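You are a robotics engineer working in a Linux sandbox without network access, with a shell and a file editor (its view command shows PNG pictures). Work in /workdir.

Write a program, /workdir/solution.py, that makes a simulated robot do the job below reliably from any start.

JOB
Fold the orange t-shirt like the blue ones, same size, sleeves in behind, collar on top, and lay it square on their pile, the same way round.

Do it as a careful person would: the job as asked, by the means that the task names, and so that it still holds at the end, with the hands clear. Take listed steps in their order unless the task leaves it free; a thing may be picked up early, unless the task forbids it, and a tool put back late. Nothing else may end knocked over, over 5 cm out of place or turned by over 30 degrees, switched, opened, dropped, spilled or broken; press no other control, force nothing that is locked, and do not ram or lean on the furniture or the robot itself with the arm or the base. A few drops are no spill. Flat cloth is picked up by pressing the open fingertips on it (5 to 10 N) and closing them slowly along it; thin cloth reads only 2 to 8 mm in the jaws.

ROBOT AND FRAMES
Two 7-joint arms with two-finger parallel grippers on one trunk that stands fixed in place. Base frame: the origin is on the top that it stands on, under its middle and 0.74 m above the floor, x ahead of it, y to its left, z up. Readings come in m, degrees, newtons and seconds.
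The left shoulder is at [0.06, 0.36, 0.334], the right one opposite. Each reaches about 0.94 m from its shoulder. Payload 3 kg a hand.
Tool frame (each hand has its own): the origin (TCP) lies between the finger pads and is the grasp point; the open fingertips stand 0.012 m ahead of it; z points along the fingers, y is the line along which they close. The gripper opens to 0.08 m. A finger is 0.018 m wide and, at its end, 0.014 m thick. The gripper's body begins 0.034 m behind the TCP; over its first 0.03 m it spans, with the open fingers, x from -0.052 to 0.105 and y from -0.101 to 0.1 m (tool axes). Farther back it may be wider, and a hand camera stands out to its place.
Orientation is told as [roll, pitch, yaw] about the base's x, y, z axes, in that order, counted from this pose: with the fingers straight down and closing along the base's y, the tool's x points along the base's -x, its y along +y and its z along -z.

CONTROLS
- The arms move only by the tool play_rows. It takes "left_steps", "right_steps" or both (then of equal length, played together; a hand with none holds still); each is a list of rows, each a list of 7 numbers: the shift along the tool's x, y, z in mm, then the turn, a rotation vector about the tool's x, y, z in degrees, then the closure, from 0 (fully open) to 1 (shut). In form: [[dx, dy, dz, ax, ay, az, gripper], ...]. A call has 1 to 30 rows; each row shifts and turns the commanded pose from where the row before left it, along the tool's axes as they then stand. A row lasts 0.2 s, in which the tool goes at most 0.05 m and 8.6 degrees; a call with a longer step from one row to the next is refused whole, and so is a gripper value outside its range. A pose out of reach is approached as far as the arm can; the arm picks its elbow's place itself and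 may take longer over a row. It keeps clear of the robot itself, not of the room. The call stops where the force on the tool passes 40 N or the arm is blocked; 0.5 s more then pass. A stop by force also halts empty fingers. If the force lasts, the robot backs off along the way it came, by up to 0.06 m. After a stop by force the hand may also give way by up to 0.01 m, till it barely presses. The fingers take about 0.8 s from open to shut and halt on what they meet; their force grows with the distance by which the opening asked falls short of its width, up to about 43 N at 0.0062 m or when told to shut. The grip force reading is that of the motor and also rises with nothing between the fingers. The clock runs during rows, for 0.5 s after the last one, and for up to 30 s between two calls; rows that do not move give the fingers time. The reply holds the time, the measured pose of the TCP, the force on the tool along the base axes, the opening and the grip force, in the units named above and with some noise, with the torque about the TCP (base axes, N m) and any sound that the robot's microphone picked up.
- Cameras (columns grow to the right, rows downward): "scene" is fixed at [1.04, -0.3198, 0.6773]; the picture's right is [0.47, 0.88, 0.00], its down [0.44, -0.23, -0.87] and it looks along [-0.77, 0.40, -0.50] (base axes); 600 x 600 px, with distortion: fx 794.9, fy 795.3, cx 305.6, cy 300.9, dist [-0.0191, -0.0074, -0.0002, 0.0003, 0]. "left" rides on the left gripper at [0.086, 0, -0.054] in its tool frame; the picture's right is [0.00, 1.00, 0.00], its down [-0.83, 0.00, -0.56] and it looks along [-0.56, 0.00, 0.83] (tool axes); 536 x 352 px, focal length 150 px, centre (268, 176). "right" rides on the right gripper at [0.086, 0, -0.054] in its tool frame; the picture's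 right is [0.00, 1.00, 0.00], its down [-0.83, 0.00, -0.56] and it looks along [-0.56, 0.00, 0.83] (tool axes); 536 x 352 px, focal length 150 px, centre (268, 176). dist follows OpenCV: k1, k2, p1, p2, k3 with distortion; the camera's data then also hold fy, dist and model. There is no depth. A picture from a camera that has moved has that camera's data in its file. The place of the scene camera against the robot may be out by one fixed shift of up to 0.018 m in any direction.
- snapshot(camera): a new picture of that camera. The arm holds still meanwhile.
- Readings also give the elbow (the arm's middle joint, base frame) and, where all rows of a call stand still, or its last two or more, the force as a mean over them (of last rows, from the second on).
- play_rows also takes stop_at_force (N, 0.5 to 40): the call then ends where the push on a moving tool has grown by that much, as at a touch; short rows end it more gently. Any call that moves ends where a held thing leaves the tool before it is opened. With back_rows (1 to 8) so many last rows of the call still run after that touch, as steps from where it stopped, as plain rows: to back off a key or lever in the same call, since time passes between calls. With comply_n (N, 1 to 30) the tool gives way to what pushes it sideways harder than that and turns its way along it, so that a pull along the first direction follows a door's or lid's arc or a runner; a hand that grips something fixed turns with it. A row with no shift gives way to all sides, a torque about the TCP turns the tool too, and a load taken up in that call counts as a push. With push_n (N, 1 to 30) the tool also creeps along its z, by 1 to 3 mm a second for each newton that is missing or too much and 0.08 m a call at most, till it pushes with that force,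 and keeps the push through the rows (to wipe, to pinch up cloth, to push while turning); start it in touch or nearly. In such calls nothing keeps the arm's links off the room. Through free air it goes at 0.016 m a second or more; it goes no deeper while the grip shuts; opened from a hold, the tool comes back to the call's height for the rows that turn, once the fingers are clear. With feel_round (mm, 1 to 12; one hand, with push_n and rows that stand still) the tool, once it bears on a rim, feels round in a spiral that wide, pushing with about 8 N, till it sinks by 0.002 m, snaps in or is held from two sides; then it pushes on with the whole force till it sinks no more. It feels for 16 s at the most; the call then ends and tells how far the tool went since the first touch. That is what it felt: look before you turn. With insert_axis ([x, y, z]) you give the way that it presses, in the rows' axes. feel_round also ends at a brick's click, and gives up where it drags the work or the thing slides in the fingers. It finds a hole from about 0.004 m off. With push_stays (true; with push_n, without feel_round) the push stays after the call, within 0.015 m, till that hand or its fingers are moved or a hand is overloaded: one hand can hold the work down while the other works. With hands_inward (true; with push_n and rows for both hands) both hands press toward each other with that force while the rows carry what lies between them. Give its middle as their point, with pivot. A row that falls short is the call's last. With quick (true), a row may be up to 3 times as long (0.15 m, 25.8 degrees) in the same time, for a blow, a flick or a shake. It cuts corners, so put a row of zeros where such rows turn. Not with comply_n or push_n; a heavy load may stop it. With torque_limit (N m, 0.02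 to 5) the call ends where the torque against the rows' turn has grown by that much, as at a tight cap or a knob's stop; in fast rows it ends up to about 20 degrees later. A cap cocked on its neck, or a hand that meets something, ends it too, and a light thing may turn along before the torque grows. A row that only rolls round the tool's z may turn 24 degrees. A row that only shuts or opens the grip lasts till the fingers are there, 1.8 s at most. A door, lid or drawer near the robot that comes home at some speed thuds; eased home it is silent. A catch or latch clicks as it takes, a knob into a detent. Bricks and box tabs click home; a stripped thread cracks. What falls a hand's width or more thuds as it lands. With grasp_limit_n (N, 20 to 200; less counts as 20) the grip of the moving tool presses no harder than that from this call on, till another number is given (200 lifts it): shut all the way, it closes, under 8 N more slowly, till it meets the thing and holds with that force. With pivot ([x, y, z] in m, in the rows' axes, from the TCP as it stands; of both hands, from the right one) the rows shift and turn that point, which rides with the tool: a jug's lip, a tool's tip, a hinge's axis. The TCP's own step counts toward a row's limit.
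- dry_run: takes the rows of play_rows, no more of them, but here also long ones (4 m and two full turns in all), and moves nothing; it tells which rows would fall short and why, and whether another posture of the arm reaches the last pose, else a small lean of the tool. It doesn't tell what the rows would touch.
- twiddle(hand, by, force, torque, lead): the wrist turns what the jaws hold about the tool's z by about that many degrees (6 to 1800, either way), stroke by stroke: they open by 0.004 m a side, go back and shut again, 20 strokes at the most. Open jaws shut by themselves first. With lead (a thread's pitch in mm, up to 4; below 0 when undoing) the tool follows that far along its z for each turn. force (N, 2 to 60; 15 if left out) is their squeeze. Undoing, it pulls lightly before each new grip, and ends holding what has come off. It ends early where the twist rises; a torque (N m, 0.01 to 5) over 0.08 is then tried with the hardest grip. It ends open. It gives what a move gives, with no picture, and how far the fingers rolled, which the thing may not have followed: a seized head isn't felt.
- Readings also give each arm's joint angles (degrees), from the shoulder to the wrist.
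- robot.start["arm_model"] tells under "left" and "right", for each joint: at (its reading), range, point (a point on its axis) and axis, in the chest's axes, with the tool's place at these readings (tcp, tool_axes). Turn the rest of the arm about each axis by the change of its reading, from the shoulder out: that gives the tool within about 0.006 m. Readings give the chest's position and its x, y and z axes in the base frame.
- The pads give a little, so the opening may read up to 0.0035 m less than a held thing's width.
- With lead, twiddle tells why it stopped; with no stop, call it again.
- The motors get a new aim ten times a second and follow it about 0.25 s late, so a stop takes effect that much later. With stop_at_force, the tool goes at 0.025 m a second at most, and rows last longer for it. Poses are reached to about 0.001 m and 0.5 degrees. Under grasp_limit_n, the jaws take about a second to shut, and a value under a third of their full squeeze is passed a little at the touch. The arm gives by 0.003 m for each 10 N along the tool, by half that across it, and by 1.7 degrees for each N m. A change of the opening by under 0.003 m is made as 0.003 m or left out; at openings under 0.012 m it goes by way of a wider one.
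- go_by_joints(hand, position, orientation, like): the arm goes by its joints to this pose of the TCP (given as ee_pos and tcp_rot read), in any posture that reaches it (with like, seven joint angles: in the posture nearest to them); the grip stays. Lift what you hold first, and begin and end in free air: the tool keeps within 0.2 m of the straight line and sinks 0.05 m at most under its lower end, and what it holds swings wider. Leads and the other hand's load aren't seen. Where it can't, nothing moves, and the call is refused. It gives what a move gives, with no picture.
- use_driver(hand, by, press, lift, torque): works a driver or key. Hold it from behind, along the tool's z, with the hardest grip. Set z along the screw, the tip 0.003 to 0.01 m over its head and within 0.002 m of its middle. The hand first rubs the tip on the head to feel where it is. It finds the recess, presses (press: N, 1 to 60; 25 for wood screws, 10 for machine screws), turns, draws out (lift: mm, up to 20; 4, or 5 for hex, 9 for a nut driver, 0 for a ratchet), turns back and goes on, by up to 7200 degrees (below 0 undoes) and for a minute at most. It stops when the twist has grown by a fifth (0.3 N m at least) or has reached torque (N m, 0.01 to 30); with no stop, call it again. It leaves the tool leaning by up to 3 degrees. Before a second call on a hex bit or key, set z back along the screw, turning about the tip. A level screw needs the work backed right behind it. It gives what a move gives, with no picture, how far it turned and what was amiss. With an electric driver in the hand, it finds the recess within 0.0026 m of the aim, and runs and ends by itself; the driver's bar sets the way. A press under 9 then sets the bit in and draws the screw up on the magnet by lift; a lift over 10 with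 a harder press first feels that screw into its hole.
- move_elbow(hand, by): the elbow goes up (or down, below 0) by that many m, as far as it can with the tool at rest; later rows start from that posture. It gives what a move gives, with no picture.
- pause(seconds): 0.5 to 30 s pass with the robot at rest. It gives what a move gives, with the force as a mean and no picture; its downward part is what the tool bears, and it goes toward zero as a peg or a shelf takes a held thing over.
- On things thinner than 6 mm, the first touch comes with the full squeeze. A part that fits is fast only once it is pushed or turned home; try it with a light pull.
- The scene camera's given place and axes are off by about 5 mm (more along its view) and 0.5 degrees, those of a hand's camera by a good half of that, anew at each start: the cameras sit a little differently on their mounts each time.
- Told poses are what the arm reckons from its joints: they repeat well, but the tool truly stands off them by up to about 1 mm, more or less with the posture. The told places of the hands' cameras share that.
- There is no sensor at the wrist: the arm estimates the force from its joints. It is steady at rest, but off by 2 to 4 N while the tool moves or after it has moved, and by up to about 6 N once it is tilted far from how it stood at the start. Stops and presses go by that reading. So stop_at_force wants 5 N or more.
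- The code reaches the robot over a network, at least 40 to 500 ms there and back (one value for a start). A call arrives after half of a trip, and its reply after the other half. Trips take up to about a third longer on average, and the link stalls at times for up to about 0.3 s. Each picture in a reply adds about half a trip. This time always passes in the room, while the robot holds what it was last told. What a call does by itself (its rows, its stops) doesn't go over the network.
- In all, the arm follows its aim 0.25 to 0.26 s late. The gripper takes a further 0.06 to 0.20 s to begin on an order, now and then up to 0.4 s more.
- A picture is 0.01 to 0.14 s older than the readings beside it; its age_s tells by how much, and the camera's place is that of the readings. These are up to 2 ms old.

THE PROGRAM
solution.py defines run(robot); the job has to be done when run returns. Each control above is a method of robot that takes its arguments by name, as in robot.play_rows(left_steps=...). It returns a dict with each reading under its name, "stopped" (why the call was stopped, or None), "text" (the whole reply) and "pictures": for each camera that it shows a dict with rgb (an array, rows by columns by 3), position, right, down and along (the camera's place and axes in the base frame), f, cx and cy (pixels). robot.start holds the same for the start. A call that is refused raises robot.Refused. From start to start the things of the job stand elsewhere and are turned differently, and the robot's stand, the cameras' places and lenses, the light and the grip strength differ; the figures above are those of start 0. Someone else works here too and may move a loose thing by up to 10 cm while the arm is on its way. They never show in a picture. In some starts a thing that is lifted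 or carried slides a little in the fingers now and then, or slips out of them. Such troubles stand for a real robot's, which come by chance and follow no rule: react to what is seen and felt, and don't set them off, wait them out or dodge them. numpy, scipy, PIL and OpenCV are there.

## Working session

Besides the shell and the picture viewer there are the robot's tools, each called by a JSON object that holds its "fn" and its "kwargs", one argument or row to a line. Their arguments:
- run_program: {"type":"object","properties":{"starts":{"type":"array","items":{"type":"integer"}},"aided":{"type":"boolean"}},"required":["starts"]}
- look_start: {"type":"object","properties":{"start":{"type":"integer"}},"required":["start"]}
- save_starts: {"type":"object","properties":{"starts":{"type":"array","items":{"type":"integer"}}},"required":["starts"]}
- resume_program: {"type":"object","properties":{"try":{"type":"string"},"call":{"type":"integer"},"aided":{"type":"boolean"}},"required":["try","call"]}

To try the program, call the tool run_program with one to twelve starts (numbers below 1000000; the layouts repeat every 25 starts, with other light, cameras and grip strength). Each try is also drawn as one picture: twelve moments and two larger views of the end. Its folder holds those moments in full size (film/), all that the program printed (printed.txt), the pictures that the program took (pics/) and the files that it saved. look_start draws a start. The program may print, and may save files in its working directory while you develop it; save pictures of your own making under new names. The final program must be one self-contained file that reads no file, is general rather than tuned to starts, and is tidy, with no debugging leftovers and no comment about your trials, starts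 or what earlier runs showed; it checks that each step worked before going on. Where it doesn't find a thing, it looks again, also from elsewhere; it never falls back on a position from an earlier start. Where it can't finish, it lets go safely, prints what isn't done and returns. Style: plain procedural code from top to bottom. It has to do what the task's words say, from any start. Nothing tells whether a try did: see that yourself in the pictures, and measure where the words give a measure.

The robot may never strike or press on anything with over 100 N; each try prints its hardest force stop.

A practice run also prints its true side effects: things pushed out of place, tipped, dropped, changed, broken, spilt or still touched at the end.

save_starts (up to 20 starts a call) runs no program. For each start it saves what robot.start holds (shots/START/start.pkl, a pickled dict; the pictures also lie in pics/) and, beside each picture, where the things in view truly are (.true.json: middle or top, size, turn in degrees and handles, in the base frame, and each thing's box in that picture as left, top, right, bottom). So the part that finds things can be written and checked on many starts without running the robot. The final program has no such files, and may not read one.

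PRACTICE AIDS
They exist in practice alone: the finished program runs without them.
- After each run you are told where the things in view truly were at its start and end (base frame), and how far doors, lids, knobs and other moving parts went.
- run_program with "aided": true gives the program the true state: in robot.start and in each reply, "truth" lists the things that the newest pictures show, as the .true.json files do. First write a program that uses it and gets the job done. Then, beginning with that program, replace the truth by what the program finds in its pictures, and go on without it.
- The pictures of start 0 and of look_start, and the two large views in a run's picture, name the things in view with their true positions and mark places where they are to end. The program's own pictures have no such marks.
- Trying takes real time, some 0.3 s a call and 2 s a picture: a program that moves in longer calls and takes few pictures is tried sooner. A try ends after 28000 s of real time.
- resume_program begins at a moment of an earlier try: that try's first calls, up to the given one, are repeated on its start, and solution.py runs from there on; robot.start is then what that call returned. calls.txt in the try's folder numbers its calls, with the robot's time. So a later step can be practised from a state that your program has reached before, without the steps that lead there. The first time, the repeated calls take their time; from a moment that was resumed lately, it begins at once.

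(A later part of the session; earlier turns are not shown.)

```bash
cd /workdir && diff my/src_before_066/p4_fold.py src/p4_fold.py | head -220
```

```text
34c34
< def turn_over(spots, lines, frame, side, first_fold=None):
---
> def turn_over(spots, lines, frame, side, first_fold):
37c37
<     The shirt may slide meanwhile; where its first fold was is used to tell by how much.
---
>     If the other side is folded already, the place of that first fold tells how far the shirt slides meanwhile.
43c43
<         return False
---
>         return
49a50
>     spare = dict.fromkeys(low, 0.045)
55,56c56,57
<             slid = first_fold[hand] - edge_beside(picture, 0.004, frame, a, -side) if first_fold else 0
<             more = min(1.6 * (edge_beside(picture, 0.021, frame, a, side) - lines[hand] - slid), 0.06 + side * b)
---
>             slid = first_fold[hand] and first_fold[hand] - edge_beside(picture, 0.004, frame, a, -side)
>             more = min(1.6 * (edge_beside(picture, 0.021, frame, a, side) - lines[hand] - slid), 0.06 + side * b, spare[hand])
58c59
<             if more > 0.007:
---
>             if more > 0.007 and slid > -0.025 and holding([hand]):
59a61
>                 spare[hand] -= more
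64c66
<     held = holding(low)
---
>     log("held", holding(low))  # DEBUG
66d67
<     return held
69,81c70,93
< def draw_to(frame, goal):
<     """Slide the shirt with both hands on a folded side till its frame lies at goal."""
<     def arrived(pose):
<         return changed(pose, place(goal, local(frame, pose[:2])), turn=goal[2] - frame[2])
< 
<     options, b = {}, 0.04 if local(frame, goal[:2])[1] > 0.02 else -0.035
<     for hand, places, yaw in (("left", (0.26, 0.28, 0.24), frame[2] - 180), ("right", (0.065, 0.05), frame[2])):
<         poses = touch_poses(hand, [place(frame, (a, b)) for a in places], yaw, 0.04, (0, 10, -10, 20, -20), (0,))
<         options[hand] = [pose for pose in poses if min(room(hand, p) for p in np.linspace(pose, arrived(pose), 7)) >= 0]
<     low = come_over(options)
<     log("draw", low)  # DEBUG
<     if low:
<         slide(low, [{hand: arrived(pose) for hand, pose in low.items()}], 0.008)
---
> def fold_side(shirt, side, width, narrower):
>     """Fold one side in to this width, counted from the middle or from the first fold, and look till it stays there.
> 
>     The sleeve and the hem are drawn in by narrower more. The left hand takes the sleeve if it can get at it.
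>     """
>     frame = shirt["frame"]
>     for _ in range(4):
>         mask, spots, lines, first_fold = shirt["mask"], {}, {}, {}
>         for find, low, high, less in ((sleeve_spots, 0.2, 0.36, narrower[0]), (hem_spots, 0.03, 0.15, narrower[1])):
>             fold = np.mean([side_at(mask, frame, low + a, -1) for a in (0.02, 0.07)]) if side > 0 else 0
>             reach = np.nan_to_num([side_at(mask, frame, a, side) for a in np.arange(low, high, 0.01)]).max()
>             log("reach", side, float(reach), float(fold))  # DEBUG
>             if fold + reach > width + 0.017:
>                 found = find(mask, frame, side)
>                 hand = "left" if find is sleeve_spots and side_poses("left", found, frame) else "right"
>                 spots[hand], lines[hand], first_fold[hand] = found, width - less - fold, fold
>         if not spots:
>             return dict(shirt, frame=frame)
>         turn_over(spots, lines, frame, side, first_fold)
>         world["tag"] = "strip" if side > 0 else "first"  # DEBUG
>         shirt = look_at_shirt(place(frame, (0.21, 0)), 0.45, 0.008)
>         if shirt is None:
>             break
>     return None
85,88c97,99
<     """Fold the side toward the robot's middle with both hands, then draw the shirt in so that its far side lies open."""
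<     mask, frame, line = shirt["mask"], shirt["frame"], world["pile"]["width"] / 2 - 0.006
<     spots = {"left": sleeve_spots(mask, frame, -1), "right": hem_spots(mask, frame, -1)}
<     if not turn_over(spots, {"left": line, "right": line - 0.014}, frame, -1):
---
>     """Fold the side toward the robot's middle, then draw the shirt in so that its far side lies open."""
>     frame, half = shirt["frame"], world["pile"]["width"] / 2
>     if fold_side(shirt, -1, half, (0.006, 0.02)) is None:
90,91d100
<     world["tag"] = "first"  # DEBUG
<     look_at_shirt(place(frame, (0.21, 0)), 0.45)  # DEBUG
106c115
<     return dict(shirt, frame=frame) if agreed > 0.75 and np.all(np.abs(edge - line + np.linspace(0.012, 0, 4)) < 0.025) else None
---
>     return dict(shirt, frame=frame) if agreed > 0.75 and np.all(np.abs(edge - half + np.linspace(0.018, 0.006, 4)) < 0.025) else None
110,125c119,122
<     """Fold the other side with both hands; where the left can't get at the sleeve, the right does it in two goes."""
<     frame, width = shirt["frame"], world["pile"]["width"]
<     near = [np.mean([side_at(shirt["mask"], frame, a, -1) for a in places]) for places in ((0.04, 0.08), (0.24, 0.3))]
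<     hem, sleeve = zip((hem_spots, sleeve_spots), (width - 0.038, width - 0.012), near)
<     in_one = side_poses("left", sleeve_spots(shirt["mask"], frame, 1), frame)
<     for go in [{"left": sleeve, "right": hem}] if in_one else [{"right": hem}, {"right": sleeve}]:
<         spots = {hand: find(shirt["mask"], frame, 1) for hand, (find, _, _) in go.items()}
<         lines = {hand: wide - fold for hand, (_, wide, fold) in go.items()}
<         if not turn_over(spots, lines, frame, 1, {hand: fold for hand, (_, _, fold) in go.items()}):
<             return None
<         world["tag"] = "strip"  # DEBUG
<         shirt = look_at_shirt(place(frame, (0.21, 0)), 0.45, 0.008)
<         if shirt is None:
<             return None
<     log("edges", np.array([[side_at(shirt["mask"], frame, a, s) for a in (0.04, 0.12, 0.2, 0.28, 0.36)] for s in (-1, 1)]))  # DEBUG
<     return squared(shirt, frame[2], 0.41, 0.05)
---
>     """Fold the other side, which leaves a strip as wide as the pile."""
>     strip = fold_side(shirt, 1, world["pile"]["width"], (0.006, 0.032))
>     if strip: log("edges", np.array([[side_at(strip["mask"], strip["frame"], a, s) for a in (0.04, 0.12, 0.2, 0.28, 0.36)] for s in (-1, 1)]))  # DEBUG
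>     return strip and squared(strip, shirt["frame"][2], 0.41, 0.05)
135d131
<     world["collar"] = frame[2]
219d214
<         world["collar"] = goal[2]
241c236
<     pile[2] = world["collar"] = wrap(pile[2], world["table"][2])
---
>     pile[2] = wrap(pile[2], world["table"][2])
246c241
<                             (-0.045, 0.055), (-0.085, 0.03)]) + [0, PILE_TOP]
---
>                             (-0.045, 0.055), (-0.087, 0.03)]) + [0, PILE_TOP]
```

```bash
cd /workdir && H=0.22 python3 dev/close.py 068 "_first|_near|_strip|_out|_packet|_turned|_end" 250 8 98 100 101 103 126 151; cp my/a.png my/b.png; SEL=-1: H=0.29 FLOW=1 python3 dev/close.py 068 "_spread" 400 4
```

```text
(no output)
```

View /workdir/my/b.png

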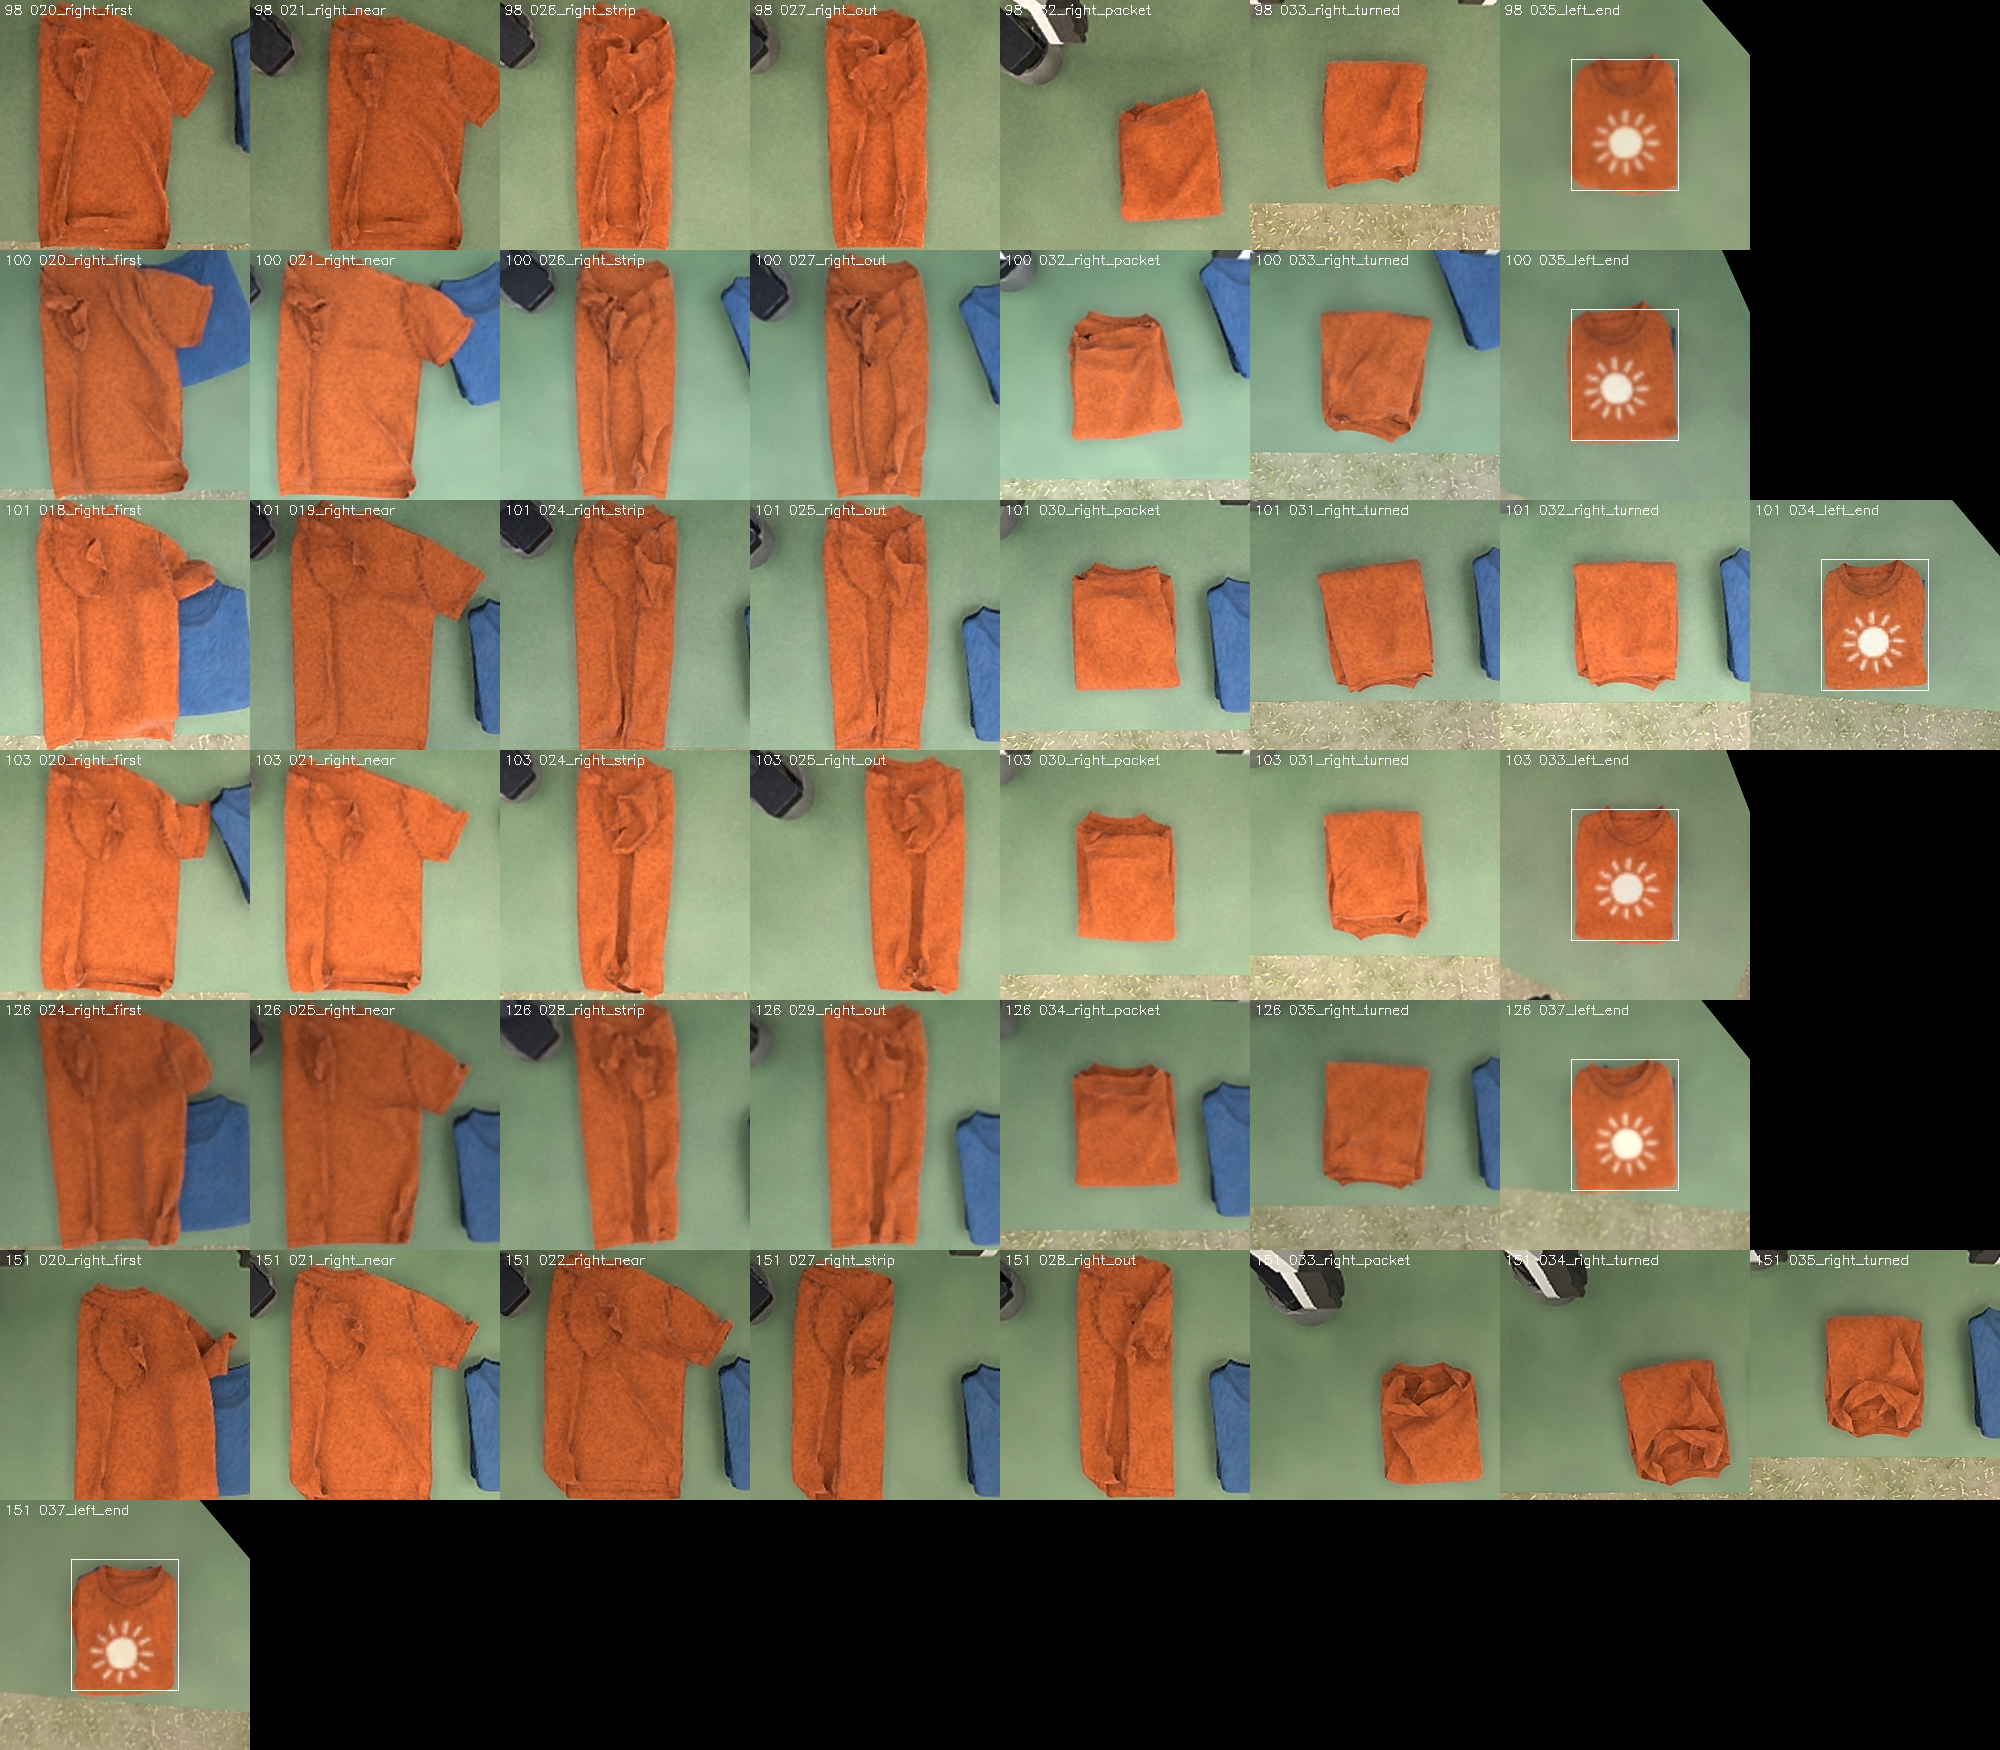

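View /workdir/my/a.png

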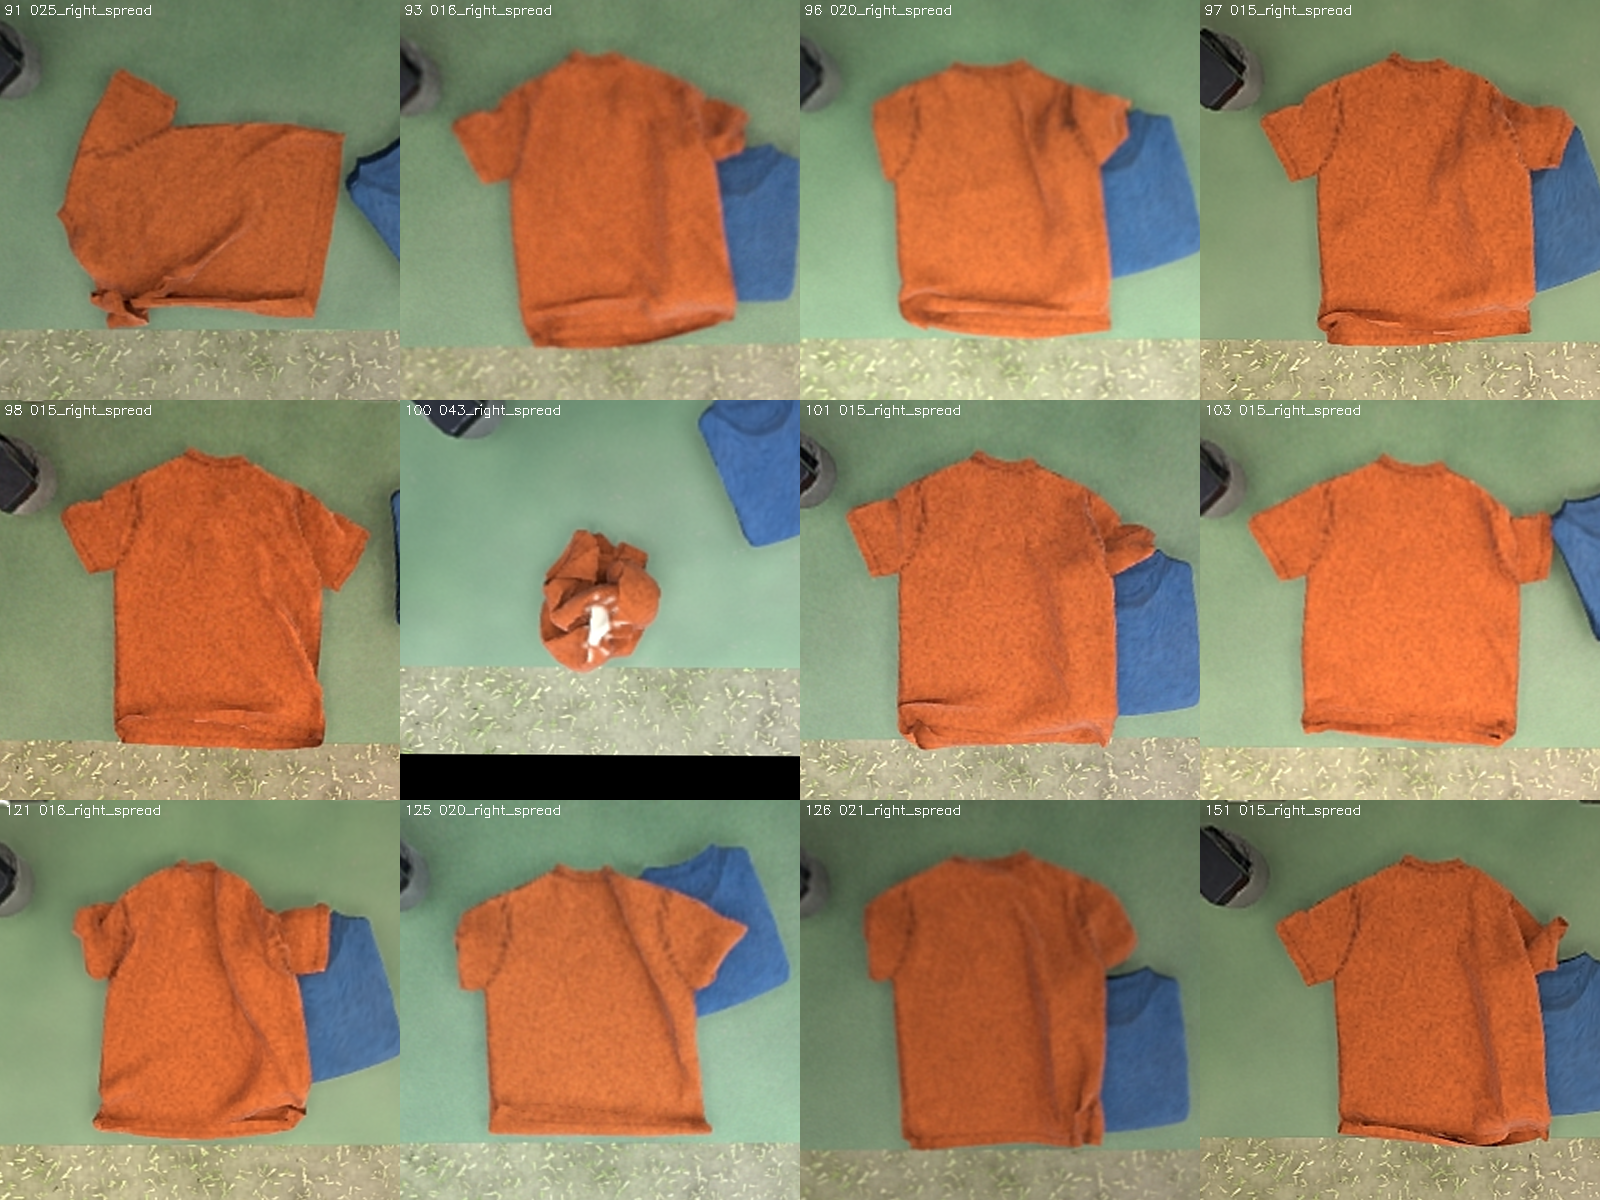

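```bash
cd /workdir && for d in runs/0[56]*_start*; do if grep -q "^side 1 {'r'" $d/log.txt 2>/dev/null; then echo "== $d L$(( ${d##*start} % 25 ))"; grep "^side 1\|^sleeve 1\|^END\|^RESULT" $d/log.txt | cut -c1-200; fi; done
```

```text
== runs/056_start25 L0
side 1 {'r': 0.072} {'r': [0.462, -0.03, 0.014, 134.069, 0.0, 0.0, 0.5]}
sleeve 1 0.191 [0.268, 0.171]
side 1 {'r': 0.079} {'r': [0.278, 0.155, 0.014, 114.069, 0.0, 0.0, 0.5]}
END proud [0.003, 0.024, 0.003, 0.017] box [-0.003, 0.003] 1.652 0.22 0.217 out 0.008 print [-0.041, 0.002]
RESULT it does not lie neatly on the pile 426.7
== runs/056_start29 L4
side 1 {'r': 0.076} {'r': [0.477, -0.01, 0.014, 135.363, 0.0, 0.0, 0.5]}
sleeve 1 0.226 [0.26, 0.206]
side 1 {'r': 0.084} {'r': [0.355, 0.197, 0.014, 135.363, 0.0, 0.0, 0.5]}
END proud [-0.002, 0.014, 0.016, 0.013] box [-0.011, -0.002] -1.178 0.226 0.207 out 0.013 print [-0.029, 0.003]
RESULT None 352.6
== runs/056_start32 L7
side 1 {'r': 0.078} {'r': [0.477, -0.011, 0.014, 135.29, 0.0, 0.0, 0.5]}
sleeve 1 0.231 [0.269, 0.211]
side 1 {'r': 0.089} {'r': [0.348, 0.206, 0.014, 135.29, 0.0, 0.0, 0.5]}
END proud [0.01, 0.011, 0.012, 0.006] box [-0.002, 0.004] -4.025 0.238 0.186 out 0.008 print [-0.026, 0.012]
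RESULT None 372.6
== runs/056_start33 L8
side 1 {'r': 0.07} {'r': [0.471, -0.024, 0.014, 132.654, 0.0, 0.0, 0.5]}
sleeve 1 0.214 [0.266, 0.194]
side 1 {'r': 0.07} {'r': [0.342, 0.182, 0.056, 132.654, 0.0, 0.0, 0.5]}
END proud [0.002, 0.024, 0.007, 0.004] box [-0.007, 0.005] -2.435 0.221 0.192 out 0.014 print [-0.032, -0.017]
RESULT it does not lie neatly on the pile 384.4
== runs/056_start36 L11
side 1 {'r': 0.072} {'r': [0.473, -0.027, 0.014, 135.327, 0.0, 0.0, 0.5]}
sleeve 1 0.22 [0.27, 0.2]
side 1 {'r': 0.076} {'r': [0.319, 0.174, 0.014, 135.327, 0.0, 0.0, 0.5]}
END proud [-0.003, 0.011, 0.008, 0.019] box [-0.007, -0.001] 0.738 0.22 0.193 out 0.014 print [-0.03, -0.004]
RESULT it does not lie neatly on the pile 390.9
== runs/056_start43 L18
side 1 {'r': 0.082} {'r': [0.466, -0.042, 0.014, 131.51, 0.0, 0.0, 0.5]}
sleeve 1 0.206 [0.276, 0.186]
side 1 {'r': 0.07} {'r': [0.297, 0.161, 0.014, 131.51, 0.0, 0.0, 0.5]}
END proud [0.013, 0.01, 0.014, 0.004] box [-0.003, 0.005] -4.269 0.241 0.18 out 0.011 print [-0.016, 0.001]
RESULT None 471.6
== runs/056_start46 L21
side 1 {'r': 0.07} {'r': [0.471, -0.028, 0.014, 135.912, 0.0, 0.0, 0.5]}
sleeve 1 0.189 [0.295, 0.169]
side 1 {'r': 0.084} {'r': [0.277, 0.194, 0.014, 135.912, 0.0, 0.0, 0.5]}
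END proud [0.008, -0.0, 0.005, 0.006] box [-0.002, -0.002] 0.081 0.227 0.178 out 0.008 print [-0.031, -0.0]
RESULT None 346.2
== runs/056_start47 L22
side 1 {'r': 0.08} {'r': [0.463, -0.036, 0.014, 131.892, 0.0, 0.0, 0.5]}
sleeve 1 0.209 [0.3, 0.189]
side 1 {'r': 0.08} {'r': [0.301, 0.202, 0.014, 151.892, 0.0, 0.0, 0.5]}
END proud [-0.001, 0.021, 0.005, 0.004] box [-0.005, 0.006] -1.087 0.22 0.198 out 0.008 print [-0.036, -0.003]
RESULT it does not lie neatly on the pile 354.6
== runs/057_start52 L2
side 1 {'r': 0.065} {'r': [0.497, -0.01, 0.014, 133.945, 0.0, 0.0, 0.5]}
sleeve 1 0.216 [0.252, 0.196]
side 1 {'r': 0.08} {'r': [0.363, 0.178, 0.014, 133.945, 0.0, 0.0, 0.5]}
END proud [-0.003, 0.03, 0.007, 0.012] box [-0.009, 0.001] -1.204 0.219 0.199 out 0.022 print [-0.032, -0.012]
RESULT it does not lie neatly on the pile 444.9
== runs/057_start55 L5
side 1 {'r': 0.061} {'r': [0.48, -0.019, 0.014, 133.478, 0.0, 0.0, 0.5]}
sleeve 1 0.226 [0.25, 0.206]
side 1 {'r': 0.087} {'r': [0.372, 0.184, 0.014, 133.478, 0.0, 0.0, 0.5]}
END proud [-0.002, 0.006, 0.014, 0.015] box [-0.013, 0.002] 0.258 0.224 0.183 out 0.017 print [-0.032, 0.007]
RESULT it does not lie neatly on the pile 355.3
== runs/057_start56 L6
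side 1 {'r': 0.07} {'r': [0.475, 0.001, 0.014, 136.755, 0.0, 0.0, 0.5]}
sleeve 1 0.224 [0.257, 0.204]
side 1 {'r': 0.083} {'r': [0.345, 0.199, 0.014, 136.755, 0.0, 0.0, 0.5]}
END proud [0.012, 0.007, 0.006, 0.01] box [-0.001, -0.001] 2.203 0.229 0.193 out 0.009 print [-0.033, 0.003]
RESULT None 445.2
== runs/057_start59 L9
side 1 {'r': 0.06} {'r': [0.482, -0.007, 0.014, 133.923, 0.0, 0.0, 0.5]}
sleeve 1 0.205 [0.256, 0.185]
side 1 {'r': 0.07} {'r': [0.354, 0.188, 0.014, 133.923, 0.0, 0.0, 0.5]}
END proud [-0.002, 0.003, 0.007, 0.003] box [-0.011, 0.0] 1.308 0.216 0.186 out 0.013 print [-0.03, -0.005]
RESULT None 349.5
== runs/057_start60 L10
side 1 {'r': 0.061} {'r': [0.48, -0.007, 0.014, 133.762, 0.0, 0.0, 0.5]}
sleeve 1 0.206 [0.269, 0.186]
side 1 {'r': 0.071} {'r': [0.341, 0.193, 0.014, 133.762, 0.0, 0.0, 0.5]}
END proud [0.006, 0.006, 0.008, -0.011] box [-0.005, 0.007] 1.843 0.224 0.174 out 0.011 print [-0.033, -0.012]
RESULT None 334.9
== runs/057_start62 L12
side 1 {'r': 0.079} {'r': [0.475, -0.016, 0.014, 135.345, 0.0, 0.0, 0.5]}
sleeve 1 0.23 [0.284, 0.21]
side 1 {'r': 0.089} {'r': [0.339, 0.209, 0.014, 135.345, 0.0, 0.0, 0.5]}
END proud [0.003, -0.006, 0.01, 0.003] box [-0.005, -0.002] -3.081 0.224 0.167 out 0.009 print [-0.032, 0.005]
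RESULT None 461.1
== runs/057_start64 L14
side 1 {'r': 0.069} {'r': [0.483, -0.008, 0.014, 134.489, 0.0, 0.0, 0.5]}
sleeve 1 0.237 [0.276, 0.217]
side 1 {'r': 0.085} {'r': [0.357, 0.217, 0.014, 134.489, 0.0, 0.0, 0.5]}
END proud [0.014, 0.002, 0.005, 0.005] box [0.002, 0.001] 0.684 0.233 0.182 out 0.01 print [-0.032, 0.002]
RESULT None 348.4
== runs/057_start66 L16
side 1 {'r': 0.064} {'r': [0.476, -0.002, 0.014, 134.842, 0.0, 0.0, 0.5]}
sleeve 1 0.217 [0.248, 0.197]
side 1 {'r': 0.088} {'r': [0.35, 0.187, 0.014, 134.842, 0.0, 0.0, 0.5]}
END proud [-0.006, 0.02, 0.01, 0.001] box [-0.01, 0.013] 4.111 0.208 0.195 out 0.015 print [-0.047, 0.003]
RESULT it does not lie neatly on the pile 343.7
== runs/057_start69 L19
side 1 {'r': 0.073} {'r': [0.481, -0.031, 0.014, 132.471, 0.0, 0.0, 0.5]}
sleeve 1 0.233 [0.278, 0.213]
side 1 {'r': 0.083} {'r': [0.361, 0.204, 0.014, 132.471, 0.0, 0.0, 0.5]}
END proud [-0.004, 0.013, 0.017, 0.005] box [-0.013, 0.006] -5.012 0.231 0.186 out 0.011 print [-0.028, 0.014]
RESULT None 347.9
== runs/057_start70 L20
side 1 {'r': 0.063} {'r': [0.479, -0.02, 0.014, 131.638, 0.0, 0.0, 0.5]}
sleeve 1 0.221 [0.283, 0.201]
side 1 {'r': 0.07} {'r': [0.355, 0.213, 0.014, 131.638, 0.0, 0.0, 0.5]}
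END proud [0.005, -0.002, 0.01, 0.002] box [-0.008, -0.004] 0.074 0.224 0.171 out 0.012 print [-0.03, -0.001]
RESULT None 413.1
== runs/063_start68 L18
sleeve 1 0.248 [0.324, 0.228]
side 1 {'r': 0.074} {'r': [0.466, -0.028, 0.014, 132.816, 0.0, 0.0, 0.5]}
sleeve 1 0.213 [0.293, 0.193]
side 1 {'r': 0.092} {'r': [0.301, 0.216, 0.014, 132.816, 0.0, 0.0, 0.5]}
END proud [0.006, 0.001, -0.002, 0.014] box [-0.0, -0.009] 3.205 0.219 0.193 out 0.009 print [-0.04, -0.002]
RESULT None 376.4
RESULT the orange shirt could not be spread out 774.9
== runs/063_start71 L21
sleeve 1 0.229 [0.315, 0.209]
side 1 {'r': 0.077} {'r': [0.455, -0.026, 0.014, 136.271, 0.0, 0.0, 0.5]}
sleeve 1 0.216 [0.306, 0.196]
side 1 {'r': 0.098} {'r': [0.294, 0.21, 0.014, 156.271, 0.0, 0.0, 0.5]}
END proud [0.014, 0.017, 0.0, 0.011] box [0.002, 0.0] -0.873 0.225 0.202 out 0.012 print [-0.03, 0.019]
RESULT it does not lie neatly on the pile 568.2
sleeve 1 0.246 [0.315, 0.226]
side 1 {'r': 0.078} {'r': [0.456, -0.021, 0.014, 135.069, 0.0, 0.0, 0.5]}
sleeve 1 0.22 [0.296, 0.2]
side 1 {'r': 0.1} {'r': [0.294, 0.218, 0.014, 135.069, 0.0, 0.0, 0.5]}
END proud [0.01, 0.01, -0.002, -0.002] box [0.003, 0.006] -1.233 0.222 0.187 out 0.007 print [-0.024, 0.006]
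RESULT None 1379.5
== runs/063_start72 L22
sleeve 1 0.242 [0.305, 0.222]
side 1 {'r': 0.076} {'r': [0.463, -0.023, 0.014, 135.443, 0.0, 0.0, 0.5]}
sleeve 1 0.219 [0.294, 0.199]
side 1 {'r': 0.104} {'r': [0.297, 0.191, 0.014, 155.443, 0.0, 0.0, 0.5]}
END proud [0.016, 0.026, -0.003, 0.016] box [0.004, 0.004] 2.975 0.229 0.218 out 0.01 print [-0.029, 0.016]
RESULT it does not lie neatly on the pile 367.1
RESULT its first side is not folded in 981.4
== runs/068_start121 L21
sleeve 1 0.231 [0.311, 0.211]
side 1 {'r': 0.076} {'r': [0.469, -0.01, 0.014, 138.179, 0.0, 0.0, 0.5]}
sleeve 1 0.205 [0.28, 0.185]
side 1 {'l': 0.1} {'l': [0.266, 0.157, 0.016, -111.821, -7.434, -18.567, 0.5]}
sleeve 1 0.161 [0.282, 0.141]
side 1 {'l': 0.101} {'l': [0.249, 0.133, 0.015, -61.821, 4.722, -8.815, 0.5]}
RESULT it is folded, but not on the pile 423.5
== runs/068_start93 L18
sleeve 1 0.253 [0.316, 0.233]
side 1 {'r': 0.075} {'r': [0.466, -0.023, 0.014, 135.536, 0.0, 0.0, 0.5]}
sleeve 1 0.215 [0.281, 0.195]
side 1 {'l': 0.096} {'l': [0.288, 0.174, 0.016, -89.464, 0.187, -19.999, 0.5]}
END proud [0.002, 0.004, 0.002, 0.017] box [-0.003, 0.003] -1.197 0.215 0.182 out 0.021 print [-0.034, -0.006]
RESULT it does not lie neatly on the pile 407.2
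== runs/068_start96 L21
sleeve 1 0.235 [0.307, 0.215]
side 1 {'r': 0.076} {'r': [0.471, -0.016, 0.014, 137.001, 0.0, 0.0, 0.5]}
sleeve 1 0.198 [0.28, 0.178]
side 1 {'l': 0.1} {'l': [0.263, 0.159, 0.016, -87.999, 0.698, -19.988, 0.5]}
sleeve 1 0.166 [0.285, 0.146]
side 1 {'l': 0.102} {'l': [0.268, 0.151, 0.016, -87.999, 0.698, -19.988, 0.5]}
RESULT it is not folded in half 477.0
== runs/068_start97 L22
sleeve 1 0.25 [0.302, 0.23]
side 1 {'r': 0.072} {'r': [0.46, -0.017, 0.014, 135.996, 0.0, 0.0, 0.5]}
sleeve 1 0.231 [0.29, 0.211]
side 1 {'r': 0.101} {'r': [0.299, 0.204, 0.014, 155.996, 0.0, 0.0, 0.5]}
END proud [0.008, 0.02, 0.001, 0.014] box [0.0, 0.004] -1.568 0.222 0.209 out 0.011 print [-0.024, 0.014]
RESULT it does not lie neatly on the pile 424.2
```

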